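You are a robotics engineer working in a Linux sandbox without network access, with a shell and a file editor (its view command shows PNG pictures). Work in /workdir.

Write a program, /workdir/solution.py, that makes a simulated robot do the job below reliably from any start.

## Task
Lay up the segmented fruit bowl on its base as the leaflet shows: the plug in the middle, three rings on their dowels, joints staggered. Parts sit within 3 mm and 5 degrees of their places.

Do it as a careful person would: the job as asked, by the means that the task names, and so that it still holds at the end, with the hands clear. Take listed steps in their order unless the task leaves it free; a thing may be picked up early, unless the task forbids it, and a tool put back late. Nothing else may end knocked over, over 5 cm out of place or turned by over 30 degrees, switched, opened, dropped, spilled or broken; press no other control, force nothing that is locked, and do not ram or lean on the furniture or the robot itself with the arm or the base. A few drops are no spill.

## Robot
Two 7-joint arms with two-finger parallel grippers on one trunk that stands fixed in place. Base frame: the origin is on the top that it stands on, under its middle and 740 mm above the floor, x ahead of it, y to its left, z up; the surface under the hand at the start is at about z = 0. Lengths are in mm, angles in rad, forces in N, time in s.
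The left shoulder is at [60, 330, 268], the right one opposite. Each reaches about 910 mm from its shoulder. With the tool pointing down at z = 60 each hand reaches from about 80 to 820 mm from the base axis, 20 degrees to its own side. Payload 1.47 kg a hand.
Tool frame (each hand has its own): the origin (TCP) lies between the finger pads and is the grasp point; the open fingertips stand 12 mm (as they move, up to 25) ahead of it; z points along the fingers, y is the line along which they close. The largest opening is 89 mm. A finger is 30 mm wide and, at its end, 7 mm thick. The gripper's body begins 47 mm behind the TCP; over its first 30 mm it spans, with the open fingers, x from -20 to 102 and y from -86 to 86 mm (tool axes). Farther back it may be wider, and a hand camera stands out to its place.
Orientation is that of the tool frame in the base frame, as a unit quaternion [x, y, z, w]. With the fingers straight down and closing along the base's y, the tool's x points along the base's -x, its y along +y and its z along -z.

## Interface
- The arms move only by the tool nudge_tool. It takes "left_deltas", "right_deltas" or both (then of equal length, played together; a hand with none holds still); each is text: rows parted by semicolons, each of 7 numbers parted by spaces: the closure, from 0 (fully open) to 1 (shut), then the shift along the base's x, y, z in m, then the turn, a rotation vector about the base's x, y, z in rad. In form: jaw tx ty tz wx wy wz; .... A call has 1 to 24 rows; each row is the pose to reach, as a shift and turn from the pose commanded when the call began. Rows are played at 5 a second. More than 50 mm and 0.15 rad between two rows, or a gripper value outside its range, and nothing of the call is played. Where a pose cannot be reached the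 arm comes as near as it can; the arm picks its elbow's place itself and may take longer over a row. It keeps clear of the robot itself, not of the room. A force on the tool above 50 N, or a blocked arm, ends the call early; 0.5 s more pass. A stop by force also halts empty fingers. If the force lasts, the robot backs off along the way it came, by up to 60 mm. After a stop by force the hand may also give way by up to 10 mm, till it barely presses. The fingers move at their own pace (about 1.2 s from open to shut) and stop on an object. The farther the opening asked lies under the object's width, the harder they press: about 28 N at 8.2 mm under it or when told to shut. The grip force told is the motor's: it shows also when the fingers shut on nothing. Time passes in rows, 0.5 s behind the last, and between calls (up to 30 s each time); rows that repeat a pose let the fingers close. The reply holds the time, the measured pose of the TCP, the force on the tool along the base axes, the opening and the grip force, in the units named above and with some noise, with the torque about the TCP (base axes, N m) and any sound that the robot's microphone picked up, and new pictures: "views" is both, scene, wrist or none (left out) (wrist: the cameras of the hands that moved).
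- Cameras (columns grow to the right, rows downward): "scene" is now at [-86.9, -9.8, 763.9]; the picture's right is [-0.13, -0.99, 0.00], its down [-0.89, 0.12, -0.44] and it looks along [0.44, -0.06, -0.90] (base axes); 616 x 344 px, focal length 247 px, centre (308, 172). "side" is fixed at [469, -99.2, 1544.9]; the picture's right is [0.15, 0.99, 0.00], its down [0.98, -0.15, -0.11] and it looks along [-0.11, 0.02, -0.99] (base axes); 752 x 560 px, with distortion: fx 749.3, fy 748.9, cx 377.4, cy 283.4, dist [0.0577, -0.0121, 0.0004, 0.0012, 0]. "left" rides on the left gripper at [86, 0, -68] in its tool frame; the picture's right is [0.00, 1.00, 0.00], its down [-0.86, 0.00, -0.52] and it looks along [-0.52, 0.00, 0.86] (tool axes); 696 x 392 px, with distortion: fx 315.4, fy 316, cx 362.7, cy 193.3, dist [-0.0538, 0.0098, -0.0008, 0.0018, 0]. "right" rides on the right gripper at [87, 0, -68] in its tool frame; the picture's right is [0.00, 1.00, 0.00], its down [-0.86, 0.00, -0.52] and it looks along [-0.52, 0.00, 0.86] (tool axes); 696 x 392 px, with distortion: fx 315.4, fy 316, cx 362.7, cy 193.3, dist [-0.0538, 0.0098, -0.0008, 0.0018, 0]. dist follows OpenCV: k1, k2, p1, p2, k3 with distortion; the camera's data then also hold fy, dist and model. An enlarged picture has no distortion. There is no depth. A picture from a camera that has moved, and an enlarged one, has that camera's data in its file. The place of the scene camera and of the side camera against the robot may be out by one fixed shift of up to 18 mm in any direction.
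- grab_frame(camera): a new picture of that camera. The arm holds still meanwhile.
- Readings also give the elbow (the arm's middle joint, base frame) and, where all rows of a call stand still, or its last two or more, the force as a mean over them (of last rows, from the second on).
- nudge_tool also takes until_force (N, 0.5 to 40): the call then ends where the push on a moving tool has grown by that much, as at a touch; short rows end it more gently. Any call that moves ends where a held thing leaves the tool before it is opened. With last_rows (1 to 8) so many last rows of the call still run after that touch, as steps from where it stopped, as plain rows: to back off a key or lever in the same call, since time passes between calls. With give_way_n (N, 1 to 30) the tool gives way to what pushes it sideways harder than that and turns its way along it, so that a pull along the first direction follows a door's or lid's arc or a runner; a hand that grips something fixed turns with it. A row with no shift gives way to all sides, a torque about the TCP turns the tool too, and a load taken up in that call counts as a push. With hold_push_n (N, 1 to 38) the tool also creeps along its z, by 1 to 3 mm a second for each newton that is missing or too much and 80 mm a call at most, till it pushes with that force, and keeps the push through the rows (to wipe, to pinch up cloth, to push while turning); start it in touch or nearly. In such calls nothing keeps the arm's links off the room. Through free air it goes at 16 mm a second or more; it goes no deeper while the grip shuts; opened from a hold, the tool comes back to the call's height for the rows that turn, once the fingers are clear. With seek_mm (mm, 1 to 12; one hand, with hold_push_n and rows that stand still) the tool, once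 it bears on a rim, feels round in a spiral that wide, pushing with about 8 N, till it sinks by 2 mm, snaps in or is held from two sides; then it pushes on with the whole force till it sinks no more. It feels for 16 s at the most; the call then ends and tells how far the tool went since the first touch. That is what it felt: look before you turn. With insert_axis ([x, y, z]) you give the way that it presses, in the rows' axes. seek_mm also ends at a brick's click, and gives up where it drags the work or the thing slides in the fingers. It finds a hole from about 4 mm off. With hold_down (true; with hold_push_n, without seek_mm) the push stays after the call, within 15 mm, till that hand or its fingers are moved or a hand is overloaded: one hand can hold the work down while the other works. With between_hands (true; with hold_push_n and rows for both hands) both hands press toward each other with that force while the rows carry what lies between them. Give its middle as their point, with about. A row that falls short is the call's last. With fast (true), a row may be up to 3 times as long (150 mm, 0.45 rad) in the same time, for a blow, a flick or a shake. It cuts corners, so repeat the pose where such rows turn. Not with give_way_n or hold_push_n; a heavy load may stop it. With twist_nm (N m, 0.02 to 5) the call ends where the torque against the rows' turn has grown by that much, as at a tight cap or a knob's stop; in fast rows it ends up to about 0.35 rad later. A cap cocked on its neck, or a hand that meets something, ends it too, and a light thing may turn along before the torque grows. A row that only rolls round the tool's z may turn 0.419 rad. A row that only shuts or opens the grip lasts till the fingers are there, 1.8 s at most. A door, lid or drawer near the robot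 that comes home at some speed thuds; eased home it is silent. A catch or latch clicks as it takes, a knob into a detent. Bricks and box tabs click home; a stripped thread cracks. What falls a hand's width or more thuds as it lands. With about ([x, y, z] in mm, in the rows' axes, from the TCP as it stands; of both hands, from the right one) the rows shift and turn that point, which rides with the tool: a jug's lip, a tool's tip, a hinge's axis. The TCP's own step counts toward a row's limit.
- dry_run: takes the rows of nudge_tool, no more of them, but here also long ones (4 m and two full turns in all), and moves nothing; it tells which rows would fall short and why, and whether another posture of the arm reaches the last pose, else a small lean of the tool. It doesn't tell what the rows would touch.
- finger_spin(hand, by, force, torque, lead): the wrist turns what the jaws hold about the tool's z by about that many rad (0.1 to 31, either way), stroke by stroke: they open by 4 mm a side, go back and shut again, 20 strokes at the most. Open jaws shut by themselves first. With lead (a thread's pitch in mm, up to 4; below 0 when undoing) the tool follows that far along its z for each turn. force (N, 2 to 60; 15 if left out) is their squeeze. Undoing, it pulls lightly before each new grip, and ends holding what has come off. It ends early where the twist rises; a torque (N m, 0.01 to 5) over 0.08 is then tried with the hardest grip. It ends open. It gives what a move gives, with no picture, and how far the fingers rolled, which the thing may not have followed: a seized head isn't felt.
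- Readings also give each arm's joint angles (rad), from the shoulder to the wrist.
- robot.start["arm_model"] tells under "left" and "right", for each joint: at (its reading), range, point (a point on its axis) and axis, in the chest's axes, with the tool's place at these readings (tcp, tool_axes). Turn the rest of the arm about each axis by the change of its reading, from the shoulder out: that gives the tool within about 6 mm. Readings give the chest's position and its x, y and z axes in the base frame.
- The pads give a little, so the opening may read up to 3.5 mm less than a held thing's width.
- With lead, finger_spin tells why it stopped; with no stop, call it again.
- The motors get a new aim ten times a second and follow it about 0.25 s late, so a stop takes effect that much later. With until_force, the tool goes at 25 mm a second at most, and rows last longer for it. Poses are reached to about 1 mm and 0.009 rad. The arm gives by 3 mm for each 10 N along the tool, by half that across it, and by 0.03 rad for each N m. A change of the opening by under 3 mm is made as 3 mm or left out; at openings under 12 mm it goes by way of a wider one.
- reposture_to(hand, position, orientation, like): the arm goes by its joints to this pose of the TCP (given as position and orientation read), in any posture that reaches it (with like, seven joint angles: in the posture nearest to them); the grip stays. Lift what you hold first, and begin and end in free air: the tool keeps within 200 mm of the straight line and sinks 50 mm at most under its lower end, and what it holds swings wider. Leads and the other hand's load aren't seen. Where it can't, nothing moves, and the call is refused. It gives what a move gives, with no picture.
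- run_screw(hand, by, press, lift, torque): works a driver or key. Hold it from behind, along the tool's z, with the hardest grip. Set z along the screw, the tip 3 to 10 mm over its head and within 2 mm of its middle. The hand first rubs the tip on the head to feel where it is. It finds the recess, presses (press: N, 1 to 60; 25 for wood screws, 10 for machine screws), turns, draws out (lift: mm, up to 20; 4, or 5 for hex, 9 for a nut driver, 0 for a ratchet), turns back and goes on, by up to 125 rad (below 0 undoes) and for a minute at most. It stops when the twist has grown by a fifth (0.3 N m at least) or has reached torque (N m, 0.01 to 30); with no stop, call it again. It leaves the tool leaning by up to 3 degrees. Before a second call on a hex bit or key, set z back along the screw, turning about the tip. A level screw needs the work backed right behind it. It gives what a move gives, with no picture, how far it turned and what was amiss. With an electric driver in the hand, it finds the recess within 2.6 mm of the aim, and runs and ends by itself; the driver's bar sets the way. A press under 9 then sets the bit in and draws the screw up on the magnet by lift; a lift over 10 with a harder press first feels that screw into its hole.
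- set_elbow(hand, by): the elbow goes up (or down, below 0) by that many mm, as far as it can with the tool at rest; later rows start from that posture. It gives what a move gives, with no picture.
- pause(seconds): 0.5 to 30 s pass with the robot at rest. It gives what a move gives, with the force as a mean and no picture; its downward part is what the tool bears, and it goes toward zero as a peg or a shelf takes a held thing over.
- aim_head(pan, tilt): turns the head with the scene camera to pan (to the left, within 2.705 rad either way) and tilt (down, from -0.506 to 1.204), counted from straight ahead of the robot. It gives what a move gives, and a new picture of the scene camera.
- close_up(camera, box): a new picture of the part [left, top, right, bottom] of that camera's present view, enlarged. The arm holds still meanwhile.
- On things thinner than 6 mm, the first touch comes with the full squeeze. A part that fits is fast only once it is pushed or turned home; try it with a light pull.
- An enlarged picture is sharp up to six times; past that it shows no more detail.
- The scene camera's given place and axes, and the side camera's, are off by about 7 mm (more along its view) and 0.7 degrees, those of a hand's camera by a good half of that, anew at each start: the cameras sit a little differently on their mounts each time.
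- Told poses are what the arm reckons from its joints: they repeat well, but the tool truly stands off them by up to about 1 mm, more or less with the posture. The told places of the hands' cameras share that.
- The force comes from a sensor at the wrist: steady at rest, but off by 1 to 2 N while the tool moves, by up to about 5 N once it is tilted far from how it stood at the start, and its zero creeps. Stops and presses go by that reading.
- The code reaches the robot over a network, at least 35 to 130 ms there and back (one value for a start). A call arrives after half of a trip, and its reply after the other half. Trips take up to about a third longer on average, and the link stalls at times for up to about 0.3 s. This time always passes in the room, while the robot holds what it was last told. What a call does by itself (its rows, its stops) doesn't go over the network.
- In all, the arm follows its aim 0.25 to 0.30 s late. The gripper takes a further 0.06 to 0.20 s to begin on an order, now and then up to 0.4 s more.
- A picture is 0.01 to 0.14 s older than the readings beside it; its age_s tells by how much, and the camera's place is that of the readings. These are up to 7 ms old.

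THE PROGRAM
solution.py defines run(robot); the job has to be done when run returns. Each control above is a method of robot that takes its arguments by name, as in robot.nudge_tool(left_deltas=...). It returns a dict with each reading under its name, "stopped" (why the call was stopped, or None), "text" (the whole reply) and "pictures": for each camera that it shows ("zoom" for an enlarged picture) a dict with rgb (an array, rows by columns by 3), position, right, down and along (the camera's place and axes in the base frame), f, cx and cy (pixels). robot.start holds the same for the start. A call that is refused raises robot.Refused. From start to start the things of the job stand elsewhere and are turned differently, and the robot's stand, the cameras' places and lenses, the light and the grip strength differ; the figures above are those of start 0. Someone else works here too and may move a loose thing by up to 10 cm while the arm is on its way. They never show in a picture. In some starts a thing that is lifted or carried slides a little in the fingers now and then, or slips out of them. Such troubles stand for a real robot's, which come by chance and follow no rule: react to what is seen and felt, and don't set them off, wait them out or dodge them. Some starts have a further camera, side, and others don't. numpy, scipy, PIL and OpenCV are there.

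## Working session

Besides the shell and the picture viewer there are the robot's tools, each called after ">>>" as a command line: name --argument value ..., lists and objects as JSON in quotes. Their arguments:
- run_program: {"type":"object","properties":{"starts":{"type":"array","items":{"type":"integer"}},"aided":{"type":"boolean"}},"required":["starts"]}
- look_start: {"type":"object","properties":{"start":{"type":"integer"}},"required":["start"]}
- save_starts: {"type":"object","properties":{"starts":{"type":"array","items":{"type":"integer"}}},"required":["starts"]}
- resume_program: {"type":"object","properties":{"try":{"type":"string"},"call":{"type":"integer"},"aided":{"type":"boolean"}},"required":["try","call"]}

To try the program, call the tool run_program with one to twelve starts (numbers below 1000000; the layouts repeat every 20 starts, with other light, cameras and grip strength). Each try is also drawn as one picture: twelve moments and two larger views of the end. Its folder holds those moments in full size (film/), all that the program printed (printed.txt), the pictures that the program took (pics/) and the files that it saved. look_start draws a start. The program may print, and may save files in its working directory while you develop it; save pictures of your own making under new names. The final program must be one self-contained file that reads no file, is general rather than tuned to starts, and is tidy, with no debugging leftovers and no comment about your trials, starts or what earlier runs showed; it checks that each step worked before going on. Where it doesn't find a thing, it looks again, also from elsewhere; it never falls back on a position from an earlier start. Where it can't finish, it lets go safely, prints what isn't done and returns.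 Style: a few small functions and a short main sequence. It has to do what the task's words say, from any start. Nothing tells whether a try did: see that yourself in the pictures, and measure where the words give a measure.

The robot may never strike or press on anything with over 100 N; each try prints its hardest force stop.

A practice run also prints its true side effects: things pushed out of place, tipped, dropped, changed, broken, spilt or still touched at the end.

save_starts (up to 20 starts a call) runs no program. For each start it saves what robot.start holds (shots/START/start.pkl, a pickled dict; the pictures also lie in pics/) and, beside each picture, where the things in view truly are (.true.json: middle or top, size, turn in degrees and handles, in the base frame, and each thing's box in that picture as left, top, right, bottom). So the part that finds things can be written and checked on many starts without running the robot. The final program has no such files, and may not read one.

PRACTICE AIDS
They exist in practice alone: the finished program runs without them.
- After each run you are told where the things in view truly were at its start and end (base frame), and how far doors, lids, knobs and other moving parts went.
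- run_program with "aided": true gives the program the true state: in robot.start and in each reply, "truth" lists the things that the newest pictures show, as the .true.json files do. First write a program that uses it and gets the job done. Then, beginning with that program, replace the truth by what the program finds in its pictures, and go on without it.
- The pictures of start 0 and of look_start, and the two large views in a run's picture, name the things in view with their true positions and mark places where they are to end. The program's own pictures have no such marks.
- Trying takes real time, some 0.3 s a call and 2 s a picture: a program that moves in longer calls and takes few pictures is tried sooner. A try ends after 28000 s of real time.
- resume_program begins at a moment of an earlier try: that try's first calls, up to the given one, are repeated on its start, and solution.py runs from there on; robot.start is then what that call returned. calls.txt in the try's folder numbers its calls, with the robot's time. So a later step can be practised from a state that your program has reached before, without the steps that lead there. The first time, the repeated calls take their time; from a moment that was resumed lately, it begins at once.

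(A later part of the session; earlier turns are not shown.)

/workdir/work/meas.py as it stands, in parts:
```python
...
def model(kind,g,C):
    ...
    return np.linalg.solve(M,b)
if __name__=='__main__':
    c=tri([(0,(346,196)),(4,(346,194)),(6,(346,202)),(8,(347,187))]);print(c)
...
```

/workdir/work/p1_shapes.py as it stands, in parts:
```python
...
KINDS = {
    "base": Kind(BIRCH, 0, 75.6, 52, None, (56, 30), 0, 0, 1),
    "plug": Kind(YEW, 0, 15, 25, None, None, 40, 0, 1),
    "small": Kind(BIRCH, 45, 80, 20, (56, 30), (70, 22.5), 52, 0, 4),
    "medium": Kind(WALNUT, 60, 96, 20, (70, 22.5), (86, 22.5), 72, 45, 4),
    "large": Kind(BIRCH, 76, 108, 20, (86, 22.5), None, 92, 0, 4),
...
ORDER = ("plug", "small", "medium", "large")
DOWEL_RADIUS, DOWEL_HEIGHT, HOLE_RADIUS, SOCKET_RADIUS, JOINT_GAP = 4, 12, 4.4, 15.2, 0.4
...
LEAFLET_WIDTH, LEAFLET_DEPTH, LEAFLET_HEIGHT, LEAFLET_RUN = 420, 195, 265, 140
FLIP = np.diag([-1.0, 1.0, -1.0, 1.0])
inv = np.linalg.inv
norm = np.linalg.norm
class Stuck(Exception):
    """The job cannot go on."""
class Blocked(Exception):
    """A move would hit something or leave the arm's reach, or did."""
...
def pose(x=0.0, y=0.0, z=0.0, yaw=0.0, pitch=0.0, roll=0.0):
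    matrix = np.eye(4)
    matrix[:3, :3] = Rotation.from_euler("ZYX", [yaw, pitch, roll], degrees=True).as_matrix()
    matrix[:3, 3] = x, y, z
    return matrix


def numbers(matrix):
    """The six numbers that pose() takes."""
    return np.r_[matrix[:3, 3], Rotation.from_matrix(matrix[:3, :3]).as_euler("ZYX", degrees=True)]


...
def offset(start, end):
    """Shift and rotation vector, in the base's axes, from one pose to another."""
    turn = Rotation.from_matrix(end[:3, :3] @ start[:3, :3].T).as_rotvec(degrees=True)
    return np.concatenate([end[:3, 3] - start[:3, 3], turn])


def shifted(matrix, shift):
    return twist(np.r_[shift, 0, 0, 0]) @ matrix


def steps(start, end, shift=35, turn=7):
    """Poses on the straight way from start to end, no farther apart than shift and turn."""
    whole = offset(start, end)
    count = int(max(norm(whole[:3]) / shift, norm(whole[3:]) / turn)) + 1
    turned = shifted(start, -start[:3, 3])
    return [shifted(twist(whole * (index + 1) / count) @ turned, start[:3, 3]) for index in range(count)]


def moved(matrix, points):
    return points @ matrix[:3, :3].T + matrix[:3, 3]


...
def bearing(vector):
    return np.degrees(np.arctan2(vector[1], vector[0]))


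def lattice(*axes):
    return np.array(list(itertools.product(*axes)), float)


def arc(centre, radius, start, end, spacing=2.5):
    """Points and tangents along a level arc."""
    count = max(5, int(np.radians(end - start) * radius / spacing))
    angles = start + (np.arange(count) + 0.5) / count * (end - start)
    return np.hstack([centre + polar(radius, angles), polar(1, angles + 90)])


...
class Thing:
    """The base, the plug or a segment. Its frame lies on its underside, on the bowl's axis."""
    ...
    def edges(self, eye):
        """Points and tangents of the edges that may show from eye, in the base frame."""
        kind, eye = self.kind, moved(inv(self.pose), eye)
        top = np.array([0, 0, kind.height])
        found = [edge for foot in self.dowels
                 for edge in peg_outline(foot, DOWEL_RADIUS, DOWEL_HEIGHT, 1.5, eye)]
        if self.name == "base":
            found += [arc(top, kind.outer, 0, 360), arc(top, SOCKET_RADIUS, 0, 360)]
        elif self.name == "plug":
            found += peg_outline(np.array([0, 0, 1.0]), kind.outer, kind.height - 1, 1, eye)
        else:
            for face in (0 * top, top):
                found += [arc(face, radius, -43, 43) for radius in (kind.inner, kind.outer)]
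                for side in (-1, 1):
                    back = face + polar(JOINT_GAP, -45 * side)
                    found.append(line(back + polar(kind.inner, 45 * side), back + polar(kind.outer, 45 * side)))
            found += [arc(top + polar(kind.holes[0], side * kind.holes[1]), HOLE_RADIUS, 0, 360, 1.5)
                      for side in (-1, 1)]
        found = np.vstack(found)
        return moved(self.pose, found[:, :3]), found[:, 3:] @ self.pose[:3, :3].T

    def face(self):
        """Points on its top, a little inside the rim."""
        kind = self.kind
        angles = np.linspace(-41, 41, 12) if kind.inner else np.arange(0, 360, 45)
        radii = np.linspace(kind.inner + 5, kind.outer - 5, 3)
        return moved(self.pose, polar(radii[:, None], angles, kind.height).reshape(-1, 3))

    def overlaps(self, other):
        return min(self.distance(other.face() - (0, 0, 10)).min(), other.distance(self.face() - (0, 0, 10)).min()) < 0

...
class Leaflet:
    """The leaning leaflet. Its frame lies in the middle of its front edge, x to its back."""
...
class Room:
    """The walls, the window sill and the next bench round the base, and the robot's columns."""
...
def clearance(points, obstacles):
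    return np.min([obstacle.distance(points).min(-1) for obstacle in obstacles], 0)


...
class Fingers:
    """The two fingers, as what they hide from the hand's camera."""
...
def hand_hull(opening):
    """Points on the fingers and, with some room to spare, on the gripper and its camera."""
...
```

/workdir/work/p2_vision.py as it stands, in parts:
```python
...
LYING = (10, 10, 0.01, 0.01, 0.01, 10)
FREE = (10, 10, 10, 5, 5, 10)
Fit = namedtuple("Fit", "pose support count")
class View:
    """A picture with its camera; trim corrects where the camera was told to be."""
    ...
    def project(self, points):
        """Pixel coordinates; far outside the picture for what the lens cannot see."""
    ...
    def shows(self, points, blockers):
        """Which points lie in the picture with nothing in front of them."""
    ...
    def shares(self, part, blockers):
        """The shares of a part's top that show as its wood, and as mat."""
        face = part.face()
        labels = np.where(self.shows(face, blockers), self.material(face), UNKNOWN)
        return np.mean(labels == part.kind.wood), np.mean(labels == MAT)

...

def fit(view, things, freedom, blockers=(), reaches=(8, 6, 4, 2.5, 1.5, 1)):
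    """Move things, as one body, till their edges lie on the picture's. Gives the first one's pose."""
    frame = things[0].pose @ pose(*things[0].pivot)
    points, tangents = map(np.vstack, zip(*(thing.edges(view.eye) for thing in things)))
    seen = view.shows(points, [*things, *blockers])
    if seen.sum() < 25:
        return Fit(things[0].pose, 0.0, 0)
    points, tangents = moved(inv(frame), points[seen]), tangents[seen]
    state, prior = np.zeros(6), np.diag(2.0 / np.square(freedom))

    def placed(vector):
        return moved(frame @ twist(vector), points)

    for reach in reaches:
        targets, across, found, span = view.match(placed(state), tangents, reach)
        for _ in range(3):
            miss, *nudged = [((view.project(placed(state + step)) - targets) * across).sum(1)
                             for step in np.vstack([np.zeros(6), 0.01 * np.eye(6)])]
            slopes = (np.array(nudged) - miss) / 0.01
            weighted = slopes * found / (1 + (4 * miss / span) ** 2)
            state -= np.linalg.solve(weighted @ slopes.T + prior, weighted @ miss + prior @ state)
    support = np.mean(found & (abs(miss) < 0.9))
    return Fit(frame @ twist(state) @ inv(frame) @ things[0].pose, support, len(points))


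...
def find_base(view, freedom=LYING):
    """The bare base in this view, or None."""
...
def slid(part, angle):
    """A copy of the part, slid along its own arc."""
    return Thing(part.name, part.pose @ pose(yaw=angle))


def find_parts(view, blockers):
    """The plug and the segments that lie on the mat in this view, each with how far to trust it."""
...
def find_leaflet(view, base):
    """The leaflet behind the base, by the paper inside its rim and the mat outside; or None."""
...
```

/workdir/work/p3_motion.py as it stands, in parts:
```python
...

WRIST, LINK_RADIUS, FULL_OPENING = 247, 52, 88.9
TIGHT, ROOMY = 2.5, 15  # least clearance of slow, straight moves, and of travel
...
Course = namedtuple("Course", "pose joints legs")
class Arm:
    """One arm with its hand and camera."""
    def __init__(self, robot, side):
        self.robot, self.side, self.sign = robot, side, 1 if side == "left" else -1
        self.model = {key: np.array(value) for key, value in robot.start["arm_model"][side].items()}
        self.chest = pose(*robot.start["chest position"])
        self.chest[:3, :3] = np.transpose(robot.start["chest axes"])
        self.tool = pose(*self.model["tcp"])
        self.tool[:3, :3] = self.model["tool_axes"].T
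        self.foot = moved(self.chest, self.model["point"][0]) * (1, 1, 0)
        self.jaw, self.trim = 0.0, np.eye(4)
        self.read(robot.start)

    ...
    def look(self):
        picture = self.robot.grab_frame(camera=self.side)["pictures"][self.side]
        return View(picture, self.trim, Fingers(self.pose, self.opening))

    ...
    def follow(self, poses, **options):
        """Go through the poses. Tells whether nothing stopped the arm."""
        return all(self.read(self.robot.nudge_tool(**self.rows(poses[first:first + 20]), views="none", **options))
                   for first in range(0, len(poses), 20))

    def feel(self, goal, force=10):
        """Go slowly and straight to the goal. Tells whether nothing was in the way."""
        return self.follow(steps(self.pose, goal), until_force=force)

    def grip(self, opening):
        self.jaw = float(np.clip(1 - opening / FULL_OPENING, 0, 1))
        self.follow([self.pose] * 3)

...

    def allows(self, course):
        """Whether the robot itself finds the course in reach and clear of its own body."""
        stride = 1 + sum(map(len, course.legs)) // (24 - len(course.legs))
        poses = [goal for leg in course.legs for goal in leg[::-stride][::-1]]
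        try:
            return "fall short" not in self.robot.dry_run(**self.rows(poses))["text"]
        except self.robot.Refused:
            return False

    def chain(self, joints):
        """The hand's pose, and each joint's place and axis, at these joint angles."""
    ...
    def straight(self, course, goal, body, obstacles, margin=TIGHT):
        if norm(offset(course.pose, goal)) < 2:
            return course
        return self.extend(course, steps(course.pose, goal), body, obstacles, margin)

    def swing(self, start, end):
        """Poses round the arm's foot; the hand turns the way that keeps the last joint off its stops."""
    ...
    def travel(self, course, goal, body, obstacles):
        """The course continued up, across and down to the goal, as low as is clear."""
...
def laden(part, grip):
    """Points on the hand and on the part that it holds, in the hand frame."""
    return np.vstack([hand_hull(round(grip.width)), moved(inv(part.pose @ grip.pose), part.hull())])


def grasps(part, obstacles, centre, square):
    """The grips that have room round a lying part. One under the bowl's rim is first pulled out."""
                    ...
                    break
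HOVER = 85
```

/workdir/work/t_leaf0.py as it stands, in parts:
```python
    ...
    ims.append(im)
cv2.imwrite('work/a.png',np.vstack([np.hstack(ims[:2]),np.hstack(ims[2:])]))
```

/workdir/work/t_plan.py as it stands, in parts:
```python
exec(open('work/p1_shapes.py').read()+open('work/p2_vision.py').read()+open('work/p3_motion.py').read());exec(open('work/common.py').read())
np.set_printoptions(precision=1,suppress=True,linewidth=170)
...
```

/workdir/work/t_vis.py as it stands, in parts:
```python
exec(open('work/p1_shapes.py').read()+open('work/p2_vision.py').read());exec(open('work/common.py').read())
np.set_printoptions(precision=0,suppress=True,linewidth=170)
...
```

```bash
cd /workdir && python3 - <<'E'
s=open('work/p3_motion.py').read()
s=s.replace('HOVER = 85\n','')
s=s.replace('WRIST, LINK_RADIUS, FULL_OPENING = 247, 52, 88.9','WRIST, LINK_RADIUS, FULL_OPENING, HOVER = 247, 52, 88.9, 85')
s=s.replace('''    def allows(self, course):''','''    def unwind(self):
        """Take the plain posture again, elbow over the line from the foot to the hand."""
        turn = np.radians(bearing(self.pose[:3, 3] - self.foot)) * self.model["axis"][0, 2]
        if abs(self.joints[[2, 4]]).max() > 0.25:
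            with contextlib.suppress(self.robot.Refused):
                self.read(self.robot.reposture_to(
                    hand=self.side, position=self.pose[:3, 3].tolist(), like=[turn, -0.6, 0, 2.2, 0, 1.3, 0],
                    orientation=Rotation.from_matrix((self.pose @ FLIP)[:3, :3]).as_quat().tolist()))

    def allows(self, course):''')
open('work/p3_motion.py','w').write(s)
E
cat > work/p4_task.py <<'E'


# ---------------------------------------------------------------- the workshop

class Shop:
    """What is known of the bench, and the arms' ways over it."""

    def __init__(self, robot):
        self.robot, self.arms = robot, [Arm(robot, "left"), Arm(robot, "right")]
        self.base = Thing("base", np.eye(4))
        self.room = Room(self.base, [arm.foot for arm in self.arms])
        self.leaflet, self.laid, self.loose = None, [], []

    @property
    def bowl(self):
        return [self.base, *self.laid]

    def obstacles(self, but=None):
        return [self.room, self.leaflet, *self.bowl, *(part for part in self.loose if part is not but)]

    def seats(self, name):
        kind = KINDS[name]
        return [Thing(name, self.base.pose @ pose(z=kind.seat, yaw=kind.turn + 90 * index))
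                for index in range(kind.count)]

    def free_seats(self, name):
        return [seat for seat in self.seats(name) if all(norm(seat.middle - part.middle) > 5 for part in self.laid)]

    def missing(self):
        return [name for name in ORDER
                if sum(part.name == name for part in self.laid + self.loose) < KINDS[name].count]

    def go(self, arm, goal, body=None):
        """Travel to the goal by a clear way, with the other arm out of it."""
        course = arm.travel(arm.course(), goal, hand_hull(round(arm.opening)) if body is None else body,
                            self.obstacles())
        if not arm.allows(course):
            raise Blocked("the robot is in its own way")
        arm.run(course)

    def home(self, arm):
        place = np.array([330, self.base.pose[1, 3] + arm.sign * 410, 310])
        return pose(*place, bearing(place - arm.foot) + 180)

    def park(self, arm):
        if norm(offset(arm.pose, self.home(arm))) > 10:
            self.go(arm, self.home(arm))
            arm.unwind()

    def use(self, arm):
        """Get the other arm out of this one's way."""
        for other in self.arms:
            if other is not arm or abs(arm.joints[2]) > 0.6:
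                self.park(other)

    def view(self, arm, target, turn, distance):
        """A picture of the target; turn is the hand's, from pointing away from the arm's foot."""
        self.use(arm)
        above = pose(*target, bearing(target - arm.foot) + turn)
        self.go(arm, above @ pose(86 - 0.42 * distance, 0, 0.91 * distance - 68))
        return arm.look()

    def note(self, view):
        """Bring the loose parts up to date with a view."""
        blockers = [*self.bowl, self.leaflet]
        self.loose = [part for part in self.loose if view.shares(part, blockers)[1] < 0.15]
        for part in find_parts(view, blockers):
            rivals = [old for old in self.loose if old.overlaps(part)]
            if all(part.trust > old.trust - 0.3 for old in rivals):
                self.loose = [old for old in self.loose if old not in rivals] + [part]


def locate_base(shop):
    """Find the base roughly, from the pictures at hand or else by looking round."""
    def pictures():
        yield from (shop.robot.start["pictures"][camera] for camera in ("scene", "left", "right"))
        for arm in shop.arms:
            arm.follow(arm.swing(arm.pose, pose(*arm.foot + (280, 0, 340), 180)))
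        for pan in (0, 0.4, -0.4):
            yield shop.robot.aim_head(pan=pan, tilt=1.05)["pictures"]["scene"]

    base = next(filter(None, (find_base(View(picture)) for picture in pictures())), None)
    if base is None:
        raise Stuck("the base was not found")
    shop.base.pose = base.pose
    shop.leaflet = Leaflet(pose(*base.pose[:2, 3]) @ pose(160), 680)


def calibrate_camera(shop, arm):
    """Look at the bare base from several sides, to place both it and the hand's camera exactly."""
    sightings = []
    for turn, distance in ((150, 330), (60, 230), (220, 220), (300, 330), (110, 280), (260, 280), (180, 260)):
        with contextlib.suppress(Blocked):
            view = shop.view(arm, shop.base.pose[:3, 3] + (0, 0, 50), turn, distance)
            base = find_base(view, FREE)
            if base and norm(base.middle - shop.base.middle) < 60:
                sightings.append((view, base))
        if len(sightings) >= 4:
            arm.trim, shop.base.pose, error = calibrate(sightings)
            if error < 1.2:
                return [View(view.picture, arm.trim, *view.fingers) for view, _ in sightings]
    raise Stuck(f"the {arm.side} camera could not be set by the base")


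def locate_leaflet(shop):
    for arm, turn in itertools.product(shop.arms[::-1], (305, 55, 180)):
        with contextlib.suppress(Blocked):
            view = shop.view(arm, shop.base.pose[:3, 3] + (70, 0, 0), turn, 440)
            shop.leaflet = find_leaflet(view, shop.base) or shop.leaflet
            if shop.leaflet.width < 1.1 * LEAFLET_WIDTH:
                return [view]
    raise Stuck("the leaflet was not found")


def search(shop, rounds=3, near=None):
    """Look over the mat, from other sides in each round, till no part is missing."""
    middle = shop.base.pose[:3, 3] * (0, 1, 0)
    targets = [middle + (x, side * y, 0) for side in (-1, 1) for x, y in ((450, 330), (150, 420), (130, 130))]
    if near is not None:
        targets = [near * (1, 1, 0)] + sorted(targets, key=lambda target: norm(target - near))
    for turns, distance in (((180, 110, 250), 420), ((80, 280, 150), 330), ((280, 80, 210), 330))[:rounds]:
        for target in targets:
            if not shop.missing():
                return
            arms = sorted(shop.arms, key=lambda arm: norm(target - arm.foot))
            for arm, turn in itertools.product(arms, turns):
                with contextlib.suppress(Blocked):
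                    shop.note(shop.view(arm, target, turn, distance))
                    break


def get_bearings(shop):
    locate_base(shop)
    views = [view for arm in shop.arms for view in calibrate_camera(shop, arm)] + locate_leaflet(shop)
    for view in views:
        shop.note(view)
    search(shop)


# ---------------------------------------------------------------- handling

# where a held segment waits, from its seat: outward, to pass between its neighbours, and up
OUTWARD, OVER_RING, OVER_DOWELS = 3, 50, DOWEL_HEIGHT + 2.5


def pick_course(shop, arm, grasp):
    """The imagined course that takes a part off the mat."""
    part, obstacles = grasp.part, shop.obstacles(but=grasp.part)
    hand, empty, full = part.pose @ grasp.grip.pose, hand_hull(grasp.opening), laden(part, grasp.grip)
    course = arm.travel(arm.course(), hand @ pose(z=HOVER), empty, obstacles + [part])
    course = arm.straight(course, hand, empty, obstacles, 2)
    course = arm.straight(course, shifted(hand, grasp.pull), full, obstacles, 1)
    return arm.straight(course, shifted(course.pose, (0, 0, 45)), full, obstacles, 1)


def set_course(shop, arm, course, grasp, place):
    """The course continued till the held part is just over a place on the bowl or on the mat."""
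    body, obstacles = laden(grasp.part, grasp.grip), shop.obstacles(but=grasp.part)
    outward = OUTWARD if place.kind.inner else 0
    course = arm.travel(course, place.pose @ pose(outward, 0, OVER_RING) @ grasp.grip.pose, body, obstacles)
    arm.straight(course, place.pose @ pose(outward, 0, OVER_DOWELS) @ grasp.grip.pose, body, obstacles, 1)
    return course


def seat_places(shop, name):
    seats = shop.free_seats(name)
    return [slid(seats[0], angle) for angle in range(0, 360, 40)] if name == "plug" else seats


def spare_places(shop, part):
    """Roomy places on the mat, from which the part will be easy to take later; best first."""
    base, others = shop.base.pose[:3, 3], shop.obstacles(but=part) + shop.seats("large")
    middles = lattice(range(150, 600, 30), base[1] + np.arange(-480, 481, 30), (0,))
    reach = np.min([norm(middles - arm.foot, axis=1) for arm in shop.arms], 0)
    middles = middles[(reach > 260) & (reach < 560) & (norm(middles - base, axis=1) > 215)]
    shape = Thing(part.name, pose(-part.pivot[0]))
    places = []
    for yaw in range(0, 360, 45):
        gaps = clearance(middles[:, None] + moved(pose(yaw=yaw), shape.face() - (0, 0, 10)), others)
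        places += [(norm(middle - part.middle) / 20 - min(gap, 65), pose(*middle, yaw) @ shape.pose)
                   for middle, gap in zip(middles, gaps) if gap > 30]
    return [Thing(part.name, where) for _, where in sorted(places, key=lambda place: place[0])[:40]]


def choose(shop, parts, places, square):
    """The best arm, grasp and place for moving one of the parts, or None."""
    options = [(grasp.cost + abs(norm(part.middle - arm.foot) - 400) / 150 + norm(offset(arm.pose, shop.home(arm))) / -1e3,
                arm, grasp)
               for part in parts for grasp in grasps(part, shop.obstacles(but=part), shop.base.middle, square)
               for arm in shop.arms if norm(part.middle - arm.foot) < 850]
    for _, arm, grasp in sorted(options, key=lambda option: option[0]):
        with contextlib.suppress(Blocked):
            course = pick_course(shop, arm, grasp)
            for place in sorted(places, key=lambda place: abs(turn_from_foot(arm, place.pose @ grasp.grip.pose) - 180) // 90)[:12]:
                with contextlib.suppress(Blocked):
                    set_course(shop, arm, course, grasp, place)
                    break
            else:
                continue
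            shop.use(arm)
            if arm.allows(pick_course(shop, arm, grasp)):
                return arm, grasp, place
    return None


def turn_from_foot(arm, hand):
    return (numbers(hand)[3] - bearing(hand[:3, 3] - arm.foot)) % 360


def take(shop, arm, grasp):
    """Look at the part from close by and, if it still lies there, pick it up."""
    part = grasp.part
    arm.grip(grasp.opening)
    shop.go(arm, part.pose @ grasp.grip.pose @ pose(z=HOVER))
    view, part.trust = arm.look(), -np.inf
    shop.note(view)
    shop.loose = [other for other in shop.loose if other is not part]
    seen = next((other for other in shop.loose if other.name == part.name and norm(other.middle - part.middle) < 12), None)
    if seen is None:
        raise Blocked(f"the {part.name} part is not where it was")
    grasp = grasp._replace(part=seen)
    *approach, down, _ = pick_course(shop, arm, grasp._replace(pull=np.zeros(3)) if not grasp.pull.any() else grasp).legs[:None if not grasp.pull.any() else -1]
    arm.run(Course(None, None, approach))
    seen.trust = -np.inf
    if arm.feel(down[-1]):
        arm.grip(0)
        if -4.5 < arm.opening - grasp.grip.width < 2:
            shop.loose.remove(seen)
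            arm.held, arm.hold = seen, inv(arm.pose) @ seen.pose
            if arm.feel(shifted(arm.pose, grasp.pull + (0, 0, 0.5))) and arm.follow(steps(arm.pose, shifted(arm.pose, (0, 0, 45)))):
                return grasp
            raise Blocked(f"the {part.name} part did not come off the mat")
    arm.grip(grasp.opening)
    arm.follow(steps(arm.pose, arm.pose @ pose(z=HOVER)))
    raise Blocked(f"the {part.name} part was not gripped")


def aim(shop, arm, seat):
    """Where the hand must be to seat its part, by one picture of both that part and the bowl."""
    view, part = arm.look(), arm.held
    part.pose = arm.pose @ arm.hold
    held = fit(view, [part], HELD, shop.bowl)
    if held.support < 0.5:
        raise Blocked(f"the {part.name} part is not seen in the hand")
    part.pose, arm.hold = held.pose, inv(arm.pose) @ held.pose
    bowl = fit(view, shop.bowl, STEADY, [part], (3, 2, 1.5, 1, 1))
    if bowl.support < 0.4:
        raise Blocked("the bowl is not seen")
    return bowl.pose @ inv(shop.base.pose) @ seat.pose


def insert(shop, arm, seat):
    """Lower the held part onto its seat, and tell whether it went all the way down."""
    outward = OUTWARD if seat.kind.inner else 0
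    target = aim(shop, arm, seat)
    arm.feel(target @ pose(outward, 0, OVER_DOWELS) @ inv(arm.hold), 6)
    target = aim(shop, arm, seat)
    arm.feel(target @ pose(0, 0, OVER_DOWELS) @ inv(arm.hold), 6)
    arm.feel(target @ pose(0, 0, -2) @ inv(arm.hold), 12)
    return (inv(target) @ arm.pose @ arm.hold)[2, 3] < 1.2


def release(arm):
    arm.grip(arm.opening + 13)
    arm.held = None
    arm.follow(steps(arm.pose, arm.pose @ pose(z=60)))


def lay(shop, arm, grasp, seat):
    """Put the held part on its seat."""
    course = set_course(shop, arm, arm.course(), grasp, seat)
    arm.run(course)
    for _ in range(4):
        if insert(shop, arm, seat):
            release(arm)
            shop.laid.append(seat)
            return
        arm.follow(steps(arm.pose, shifted(arm.pose, (0, 0, 25))))
    raise Stuck("the part would not go down")


def put_down(shop, arm, grasp, place):
    """Put the held part on the mat."""
    arm.run(set_course(shop, arm, arm.course(), grasp, place))
    arm.feel(place.pose @ pose(z=-3) @ inv(arm.hold), 5)
    shop.loose.append(Thing(place.name, place.pose))
    release(arm)


def hemmed_in(shop, name):
    """The loose parts that no hand could take squarely once their turn has come."""
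    def stuck(part):
        rings = [seat for ring in ORDER[:ORDER.index(part.name) + 1] for seat in shop.seats(ring)]
        return not any(grasps(part, [shop.room, shop.leaflet, shop.base, *rings], shop.base.middle, True))

    return [part for part in shop.loose if part.name != "plug" and norm(part.middle - shop.base.middle) < 220 and stuck(part)]


def advance(shop, name):
    """One move toward the next part of this kind lying on its seat."""
    parts = [part for part in shop.loose if part.name == name]
    for part in hemmed_in(shop, name):
        if chosen := choose(shop, [part], spare_places(shop, part), False):
            arm, grasp, place = chosen
            return put_down(shop, arm, take(shop, arm, grasp), place)
    if chosen := choose(shop, parts, seat_places(shop, name), True):
        arm, grasp, seat = chosen
        return lay(shop, arm, take(shop, arm, grasp), seat)
    for part in parts:
        if chosen := choose(shop, [part], spare_places(shop, part), False):
            arm, grasp, place = chosen
            return put_down(shop, arm, take(shop, arm, grasp), place)
    raise Stuck(f"no {name} part can be reached")


def run(robot):
    shop = Shop(robot)
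    try:
        get_bearings(shop)
        for name in ORDER:
            for _ in range(20):
                if not shop.free_seats(name):
                    break
                try:
                    advance(shop, name)
                except Blocked as trouble:
                    print(trouble)
                    if any(arm.held for arm in shop.arms):
                        raise Stuck("holding")
                    search(shop)
    except Stuck as trouble:
        print("Not done:", trouble)
    for arm in shop.arms:
        shop.park(arm)
E
sed -i 's/^FREE = (10, 10, 10, 5, 5, 10)/FREE = (10, 10, 10, 5, 5, 10)\nHELD = (2, 6, 4, 4, 1, 4)\nSTEADY = (2, 2, 0.5, 0.15, 0.15, 1)/' work/p2_vision.py
sed -i 's/self.jaw, self.trim = 0.0, np.eye(4)/self.jaw, self.trim, self.held, self.hold = 0.0, np.eye(4), None, None/' work/p3_motion.py
cat > work/p5_debug.py <<'E'


# ---- development hooks (not part of the final program)
import time as _time, pickle as _pickle
np.set_printoptions(precision=1, suppress=True, linewidth=200)
_S = dict(n=0, t=0, views=[], t0=_time.time())
def _log(*a): print('[%4.0f|%4.0f]' % (_S['t'], _time.time() - _S['t0']), *a)
_read = Arm.read
def read(self, reply):
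    _S['t'] = reply['time_s']; _S['f'] = np.array(reply[self.side + '_ft_force'])
    ok = _read(self, reply)
    if reply['stopped']: _log('   stop', self.side, str(reply['stopped'])[:110], numbers(self.pose), _S['f'])
    elif 'fell short' in reply['text'] or 'fall short' in reply['text']: _log('   short', reply['text'][:200])
    if 'heard' in reply['text'] or 'sound' in reply['text'].lower():
        _log('   sound', [l for l in reply['text'].split('\n') if 'heard' in l or 'sound' in l.lower()][:1])
    return ok
Arm.read = read
_look = Arm.look
def look(self):
    v = _look(self); _S['n'] += 1; v.n = _S['n']
    _S['views'].append(dict(n=v.n, picture=v.picture, trim=self.trim, hand=self.pose, opening=self.opening, side=self.side,
                            base=_S['shop'].base.pose, laid=[(p.name, p.pose) for p in _S['shop'].laid],
                            held=self.held and (self.held.name, self.hold), leaflet=_S['shop'].leaflet.pose))
    return v
Arm.look = look
_allows = Arm.allows
def allows(self, course):
    ok = _allows(self, course)
    if not ok: _log('   dry run refuses', self.side, numbers(course.pose))
    return ok
Arm.allows = allows
_arun = Arm.run
def arun(self, course):
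    _arun(self, course)
    if course.joints is not None and abs(course.joints - self.joints).max() > 0.35:
        _log('   joints differ', self.side, (course.joints * 10).round(), (self.joints * 10).round())
Arm.run = arun
_init = Shop.__init__
def init(self, robot): _S['shop'] = self; _init(self, robot)
Shop.__init__ = init
_note = Shop.note
def note(self, view):
    _note(self, view)
    if VERBOSE: _log(' note', getattr(view, 'n', ''), len(self.loose), 'missing', self.missing())
Shop.note = note
_calibrate = calibrate
def calibrate(s):
    r = _calibrate(s); _log('calib', len(s), offset(np.eye(4), r[0]).round(2).tolist(), numbers(r[1])[[0, 1, 3]], 'err %.2f' % r[2]); return r
_bearings = get_bearings
def get_bearings(shop):
    _bearings(shop); _log('bearings: views', _S['n'], 'leaflet', numbers(shop.leaflet.pose)[[0, 1, 3]], 'missing', shop.missing(),
                          ' '.join(f'{p.name[0]}{p.middle[:2].round().astype(int).tolist()}' for p in shop.loose) if VERBOSE else len(shop.loose))
_choose = choose
def choose(shop, parts, places, square):
    t = _time.time(); r = _choose(shop, parts, places, square)
    if r:
        a, g, p = r
        _log('LAY' if square else 'FETCH', g.part.name, g.part.middle[:2].round(), a.side, 'phi %.0f lean %.0f w %.0f open %d pull %.0f cost %.1f' % (
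            bearing(g.grip.pose[:3, 3]), numbers(g.grip.pose)[4], g.grip.width, g.opening, norm(g.pull), g.cost), '->', p.middle.round(), '%.1fs' % (_time.time() - t))
    else: _log('no choice', [(p.name, p.middle[:2].round()) for p in parts], square, '%.1fs' % (_time.time() - t))
    return r
_fit = fit
def fit(view, things, freedom, *a, **k):
    r = _fit(view, things, freedom, *a, **k)
    if VERBOSE and freedom in (HELD, STEADY):
        f = things[0].pose @ pose(*things[0].pivot)
        _log('   fit', getattr(view, 'n', ''), things[0].name, numbers(inv(f) @ r.pose @ pose(*things[0].pivot)), '%.2f' % r.support, r.count)
    return r
_insert = insert
def insert(shop, arm, seat):
    r = _insert(shop, arm, seat)
    if VERBOSE or not r: _log('  insert', r, numbers(inv(seat.pose) @ arm.pose @ arm.hold), _S['f'], 'w', arm.opening)
    return r
_run = run
def run(robot):
    try: _run(robot)
    finally:
        _log('end: laid', len(_S['shop'].laid), 'pictures', _S['n'])
        if SAVE: _pickle.dump(_S['views'], open('views.pkl', 'wb'))
VERBOSE, SAVE = True, True
E
cat > work/build.sh <<'E'
#!/bin/bash
cd /workdir
cat work/p1_shapes.py work/p2_vision.py work/p3_motion.py work/p4_task.py > solution.py
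if [ "$1" != final ]; then cat work/p5_debug.py >> solution.py; fi
if [ "$1" = quiet ]; then echo "VERBOSE = False" >> solution.py; fi
python3 -c "import ast;ast.parse(open('solution.py').read())" && wc -l solution.py
E
chmod +x work/build.sh && work/build.sh
```

```text
1147 solution.py
```

>>> run_program --starts '[18]'

```text
start 18: the program ran to its end; ended at 144 s after 98 calls; force stops 0; side effects: bowl plug is still touched; picture: runs/007_start18/film.png
truly, at the start (base frame, mm): yew plug middle [465.0, 129.0, 13.0], turned 51.0 degrees; small birch segment middle [212.0, 209.0, 16.0], turned -130.0 degrees; small birch segment middle [389.0, 522.0, 16.0], turned 22.0 degrees; small birch segment middle [206.0, -243.0, 16.0], turned -82.0 degrees; small birch segment middle [267.0, -95.0, 16.0], turned 171.0 degrees; medium walnut segment middle [261.0, 477.0, 16.0], turned 31.0 degrees; medium walnut segment middle [460.0, 342.0, 16.0], turned 4.0 degrees; medium walnut segment middle [371.0, -75.0, 16.0], turned 6.0 degrees; medium walnut segment middle [509.0, -299.0, 16.0], turned -74.0 degrees; large birch segment middle [382.0, 294.0, 10.0], turned 1.0 degrees; large birch segment middle [528.0, 471.0, 10.0], turned 79.0 degrees; large birch segment middle [138.0, -47.0, 10.0], turned 0.0 degrees; large birch segment middle [360.0, -284.0, 10.0], turned -18.0 degrees; bowl leaflet middle [629.0, 105.0, 133.0], turned -90.0 degrees
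truly, at the end (base frame, mm): yew plug middle [328.0, 515.0, 285.0], turned -86.0 degrees; small birch segment middle [212.0, 209.0, 16.0], turned -130.0 degrees; small birch segment middle [389.0, 522.0, 16.0], turned 22.0 degrees; small birch segment middle [206.0, -243.0, 16.0], turned -82.0 degrees; small birch segment middle [267.0, -95.0, 16.0], turned 171.0 degrees; medium walnut segment middle [261.0, 477.0, 16.0], turned 31.0 degrees; medium walnut segment middle [460.0, 342.0, 16.0], turned 4.0 degrees; medium walnut segment middle [371.0, -75.0, 16.0], turned 6.0 degrees; medium walnut segment middle [509.0, -299.0, 16.0], turned -74.0 degrees; large birch segment middle [382.0, 294.0, 10.0], turned 1.0 degrees; large birch segment middle [528.0, 471.0, 10.0], turned 79.0 degrees; large birch segment middle [138.0, -47.0, 10.0], turned 0.0 degrees; large birch segment middle [360.0, -284.0, 10.0], turned -18.0 degrees; rack leaflet middle [322.0, 841.0, 133.0], turned 180.0 degrees
] s[261, -95] m[380, -75] l[149, -47] s[207, -250] l[531, 481] m[469, 343] s[396, 524] l[393, 294] m[269, 482]
[  96|  71] LAY plug [466. 128.] left phi 0 lean 0 w 30 open 44 pull 0 cost 0.0 -> [350. 107.  52.] 1.0s
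[ 107|  76]  note 13 13 missing []
[ 121|  86]    fit 14 plug [ 0.9  0.  -0.9 -0.1 -0.2  1.9] 0.90 51
[ 121|  86]    fit 14 base [ 0.4  0.5 -0.1  0.1 -0.   0. ] 0.74 309
[ 123|  88]    fit 15 plug [-3.9 -0.3  2.6  0.2 -0.2  1.4] 0.86 50
[ 123|  88]    fit 15 base [ 0.3  0.2 -0.3 -0.  -0.   0. ] 0.70 280
[ 125|  90]    stop left stopped in row 1 (left hand): the force on the tool changed by as much as was asked; the commanded pose now li [349.  108.2  91.5  79.4   0.4  -3.5] [-0.2 -0.8  0.6]
[ 125|  90]   insert False [-1.1 -1.1 12.4  0.1  0.1  0.2] [-0.2 -0.8  0.6] w 29.6
[ 126|  91]    fit 16 plug [ 4.   0.4 -1.6  0.  -0.3  0.8] 0.85 48
[ 126|  92]    fit 16 base [ 0.1  0.2 -0.1  0.   0.   0. ] 0.71 295
[ 127|  94]    fit 17 plug [-3.3 -0.2  2.1  0.1 -0.2  0.6] 0.80 49
[ 127|  94]    fit 17 base [ 0.2  0.3 -0.3 -0.  -0.   0. ] 0.69 278
[ 129|  96]    stop left stopped in row 1 (left hand): the force on the tool changed by as much as was asked; the commanded pose now li [348.2 108.8  90.3  79.2   0.6  -5.4] [-0.1  0.4 -0.3]
[ 129|  96]   insert False [-0.  -0.9 11.9 -0.  -0.2 -0.3] [-0.1  0.4 -0.3] w 29.9
[ 130|  97]    fit 18 plug [ 4.6  0.4 -1.3  0.5 -0.1 -0.6] 0.69 48
[ 130|  97]    fit 18 base [ 0.   0.3 -0.3  0.1 -0.   0. ] 0.74 292
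[ 132|  99]    fit 19 plug [-3.5  0.4  2.3  0.3 -0.3  1.5] 0.57 49
[ 132|  99]    fit 19 base [ 0.1  0.5 -0.2 -0.  -0.   0. ] 0.68 288
[ 134| 101]    stop left stopped in row 1 (left hand): the force on the tool changed by as much as was asked; the commanded pose now li [348.1 108.1  89.5  78.5   1.5  -6. ] [-0.1  0.2 -0.1]
[ 134| 101]   insert False [-0.1 -0.3 12.1  0.1  0.3  0. ] [-0.1  0.2 -0.1] w 29.9
[ 134| 102]    fit 20 plug [ 4.5 -1.4 -1.7  0.3 -0.1  0. ] 0.77 48
[ 134| 102]    fit 20 base [ 0.2  0.4 -0.3  0.  -0.   0. ] 0.73 287
[ 136| 104]    fit 21 plug [-4.4  0.8  2.6 -0.2 -0.2 -0.1] 0.70 47
[ 136| 104]    fit 21 base [-0.1  0.3 -0.4 -0.  -0.   0. ] 0.69 278
[ 138| 106]    stop left stopped in row 1 (left hand): the force on the tool changed by as much as was asked; the commanded pose now li [347.8 107.5  88.   78.4   1.7  -6.1] [-0.2 -1.5  0.6]
[ 138| 106]   insert False [-0.7 -0.8 11.5  0.1  0.2 -0.2] [-0.2 -1.5  0.6] w 29.9
Not done: the part would not go down
[ 144| 112] end: laid 0 pictures 21
```

```bash
cd /workdir && head -30 runs/007_start18/printed.txt | cut -c1-200; cat > work/ov.py <<'E'
# overlay: python3 work/ov.py rundir n1 n2 ...   (crop x2 about the grip)
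exec(open('work/p1_shapes.py').read()+open('work/p2_vision.py').read());exec(open('work/common.py').read())
def load(run):return {d['n']:d for d in pickle.load(open(glob.glob(f'runs/{run}*/views.pkl')[0],'rb'))}
def mk(d):
    v=View(d['picture'],d['trim'],Fingers(d['hand'],d['opening']))
    bowl=[Thing('base',d['base'])]+[Thing(*x) for x in d['laid']]
    held=[Thing(d['held'][0],d['hand']@d['held'][1])] if d['held'] else []
    return v,bowl,held
def show(v,groups,box=(130,90,600,392),k=2):
    im=cv2.resize(v.picture['rgb'][box[1]:box[3],box[0]:box[2],::-1],None,fx=k,fy=k,interpolation=cv2.INTER_CUBIC)
    al=[t for g,_ in groups for t in g]
    for g,c in groups:
        for t in g:
            p,_=t.edges(v.eye);p=p[v.shows(p,al)]
            for q in ((v.project(p)-box[:2]+0.5)*k-0.5).round().astype(int):
                if 0<=q[0]<im.shape[1] and 0<=q[1]<im.shape[0]: im[q[1]:q[1]+2,q[0]:q[0]+2]=c
    return im
def grid(ims,cols=2):
    while len(ims)%cols:ims.append(0*ims[0])
    cv2.imwrite('work/a.png',np.vstack([np.hstack(ims[i:i+cols]) for i in range(0,len(ims),cols)]))
if __name__=='__main__':
    D=load(sys.argv[1]);ims=[]
    for n in sys.argv[2:]:
        v,bowl,held=mk(D[abs(int(n))]);ims.append(show(v,[(bowl,(255,80,0)),(held,(0,255,0))] if int(n)>0 else []))
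    grid(ims)
E
python3 work/ov.py 007 14 15
```

```text
[  25|  17] calib 4 [-2.47, -0.44, 8.63, -0.14, 0.22, 0.5] [350.4 107.   -0.1] err 0.31
[  62|  39] calib 4 [-1.18, 6.4, -0.71, 0.37, -0.18, 0.08] [350.2 106.7  -0.1] err 0.24
[  64|  42]  note  4 missing ['plug', 'small', 'medium', 'large']
[  64|  42]  note  5 missing ['plug', 'small', 'medium', 'large']
[  64|  43]  note  6 missing ['plug', 'small', 'medium', 'large']
[  64|  44]  note  9 missing ['small', 'medium', 'large']
[  64|  45]  note  9 missing ['small', 'medium', 'large']
[  64|  46]  note  10 missing ['small', 'medium', 'large']
[  64|  47]  note  9 missing ['small', 'medium', 'large']
[  64|  48]  note  11 missing ['small']
[  64|  50]  note 9 11 missing ['small']
[  80|  58]  note 10 12 missing ['small']
[  84|  60]    stop right stopped in row 9 (right hand): the arm was blocked; the commanded pose is now the measured one [ 333.4 -271.   312.9 -167.7    0.4    0.2] [-0.1 -0.1  0.1]
[  89|  65]  note 11 12 missing ['small']
[  96|  70]  note 12 13 missing []
[  96|  70] bearings: views 12 leaflet [535.2 106.7  -1.5] missing [] s[208, 203] p[466, 128] m[511, -308] l[371, -288] s[261, -95] m[380, -75] l[149, -47] s[207, -250] l[531, 481] m[469, 343] s[396, 
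[  96|  71] LAY plug [466. 128.] left phi 0 lean 0 w 30 open 44 pull 0 cost 0.0 -> [350. 107.  52.] 1.0s
[ 107|  76]  note 13 13 missing []
[ 121|  86]    fit 14 plug [ 0.9  0.  -0.9 -0.1 -0.2  1.9] 0.90 51
[ 121|  86]    fit 14 base [ 0.4  0.5 -0.1  0.1 -0.   0. ] 0.74 309
[ 123|  88]    fit 15 plug [-3.9 -0.3  2.6  0.2 -0.2  1.4] 0.86 50
[ 123|  88]    fit 15 base [ 0.3  0.2 -0.3 -0.  -0.   0. ] 0.70 280
[ 125|  90]    stop left stopped in row 1 (left hand): the force on the tool changed by as much as was asked; the commanded pose now li [349.  108.2  91.5  79.4   0.4  -3.5] [-0.2 -0.8  0.6]
[ 125|  90]   insert False [-1.1 -1.1 12.4  0.1  0.1  0.2] [-0.2 -0.8  0.6] w 29.6
[ 126|  91]    fit 16 plug [ 4.   0.4 -1.6  0.  -0.3  0.8] 0.85 48
[ 126|  92]    fit 16 base [ 0.1  0.2 -0.1  0.   0.   0. ] 0.71 295
[ 127|  94]    fit 17 plug [-3.3 -0.2  2.1  0.1 -0.2  0.6] 0.80 49
[ 127|  94]    fit 17 base [ 0.2  0.3 -0.3 -0.  -0.   0. ] 0.69 278
[ 129|  96]    stop left stopped in row 1 (left hand): the force on the tool changed by as much as was asked; the commanded pose now li [348.2 108.8  90.3  79.2   0.6  -5.4] [-0.1  0.4 -0.3]
[ 129|  96]   insert False [-0.  -0.9 11.9 -0.  -0.2 -0.3] [-0.1  0.4 -0.3] w 29.9
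```

View /workdir/work/a.png

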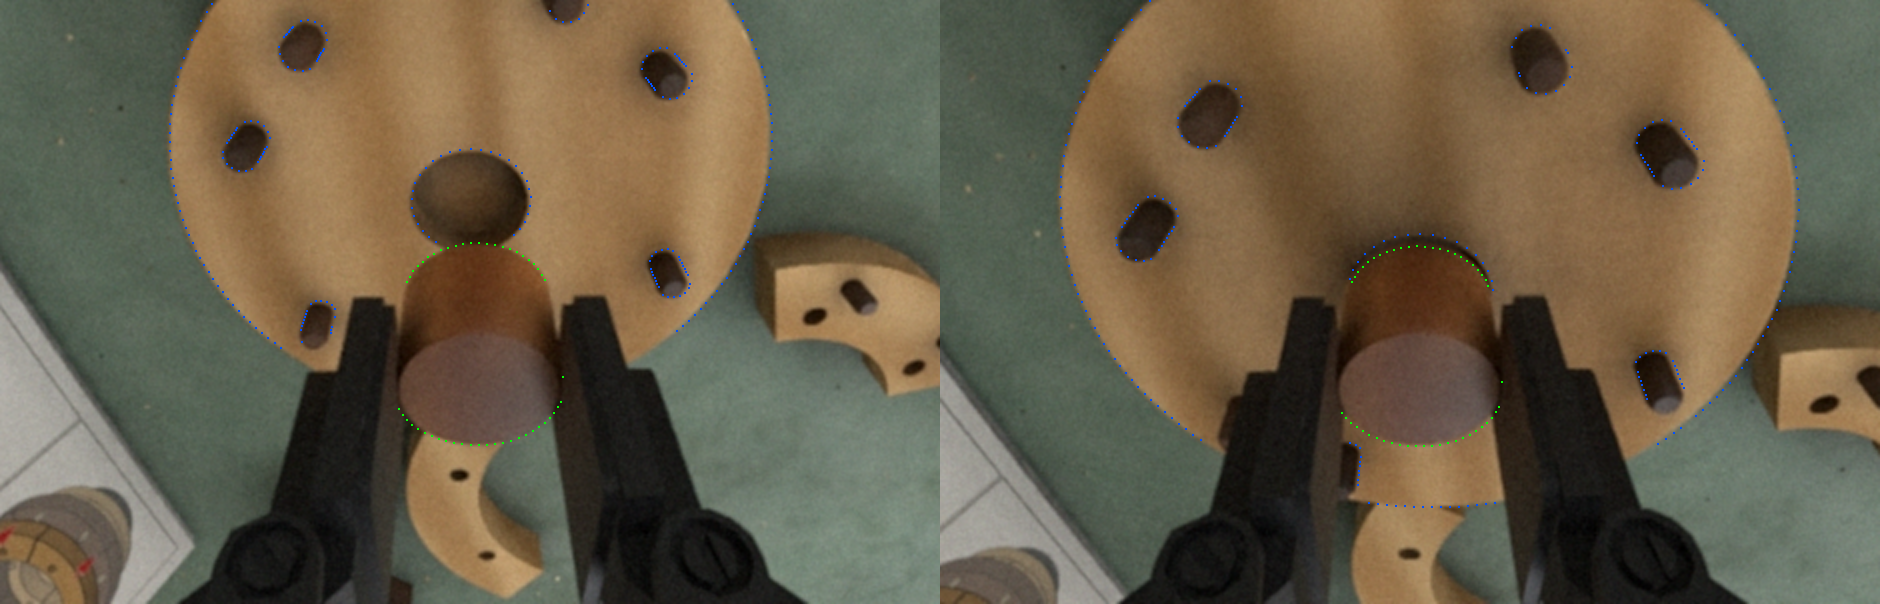

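```bash
cd /workdir && sed -n 42,52p runs/007_start18/calls.txt | cut -c1-260
```

```text
42 73.5 s dry_run
43 78.0 s nudge_tool
44 79.6 s nudge_tool
45 79.7 s grab_frame
46 80.5 s dry_run
47 83.5 s nudge_tool
48 83.6 s dry_run
49 84.6 s nudge_tool
50 85.0 s dry_run
51 89.0 s nudge_tool
52 89.1 s grab_frame
```

```bash
cd /workdir && python3 - <<'E'
s=open('work/p1_shapes.py').read()
s=s.replace('''kind.outer, kind.height - 1, 1, eye)
''','''kind.outer, kind.height - 1, 1, eye)
            found.append(arc(top, kind.outer - 0.5, bearing(eye) - 70, bearing(eye) + 70, 1.5))
''')
open('work/p1_shapes.py','w').write(s)
s=open('work/p2_vision.py').read()
s=s.replace('''reaches=(8, 6, 4, 2.5, 1.5, 1)):
    """Move things, as one body, till their edges lie on the picture's. Gives the first one's pose."""
    frame = things[0].pose @ pose(*things[0].pivot)
''','''reaches=(8, 6, 4, 2.5, 1.5, 1), frame=None):
    """Move things, as one body, till their edges lie on the picture's. Gives the first one's pose."""
    frame = things[0].pose @ pose(*things[0].pivot) if frame is None else frame
''')
s=s.replace('HELD = (2, 6, 4, 4, 1, 4)','HELD = (0.5, 0.2, 0.3, 0.1, 0.3, 0.3)\nSLIPPED = (6, 1, 6, 0.3, 6, 3)')
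s+='''

def fit_held(view, part, pads, blockers):
    """Fit a part that is held between the pads, where it may have slid or tipped."""
    best = fit(view, [part], HELD, blockers, (1.2, 1, 0.8), pads)
    for down, along, tip in itertools.product((0, 5), (0, -5, 5), (0, -8, 8)):
        if best.support > 0.72:
            break
        guess = Thing(part.name, pads @ pose(along, 0, -down, 0, tip) @ inv(pads) @ part.pose)
        guess.pose = fit(view, [guess], SLIPPED, blockers, (5, 4, 2.5), pads).pose
        other = fit(view, [guess], SLIPPED, blockers, (1.5, 1, 0.8), pads)
        if other.support > best.support + 0.05:
            best = other
    return best
'''
open('work/p2_vision.py','w').write(s)
s=open('work/p4_task.py').read()
s=s.replace("held = fit(view, [part], HELD, shop.bowl)","held = fit_held(view, part, arm.pose @ pose(z=-16), shop.bowl)")
open('work/p4_task.py','w').write(s)
s=open('work/p5_debug.py').read()
s=s.replace("if VERBOSE and freedom in (HELD, STEADY):","if VERBOSE and freedom is STEADY:")
s=s.replace('''_insert = insert''','''_fit_held = fit_held
def fit_held(view, part, pads, blockers):
    r = _fit_held(view, part, pads, blockers); d = numbers(inv(pads) @ r.pose @ inv(part.pose) @ pads)
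    if VERBOSE or abs(d).max() > 1.5 or r.support < 0.65: _log('   held', view.n, part.name, d, '%.2f' % r.support, r.count)
    return r
_follow = Arm.follow
def follow(self, poses, **k):
    j, p = self.joints, self.pose
    r = _follow(self, poses, **k)
    _S.setdefault('moves', []).append((self.side, j, p, poses, self.joints, self.pose, r))
    if not r and not k: _log('   joints', (j * 10).round(), (self.joints * 10).round(), 'elbow', self.chain(self.joints)[1][3])
    return r
Arm.follow = follow
_insert = insert''')
s=s.replace("if SAVE: _pickle.dump(_S['views'], open('views.pkl', 'wb'))","if SAVE: _pickle.dump(_S['views'], open('views.pkl', 'wb')); _pickle.dump((robot.start, _S['moves']), open('moves.pkl', 'wb'))")
open('work/p5_debug.py','w').write(s)
E
work/build.sh
```

```text
1176 solution.py
```

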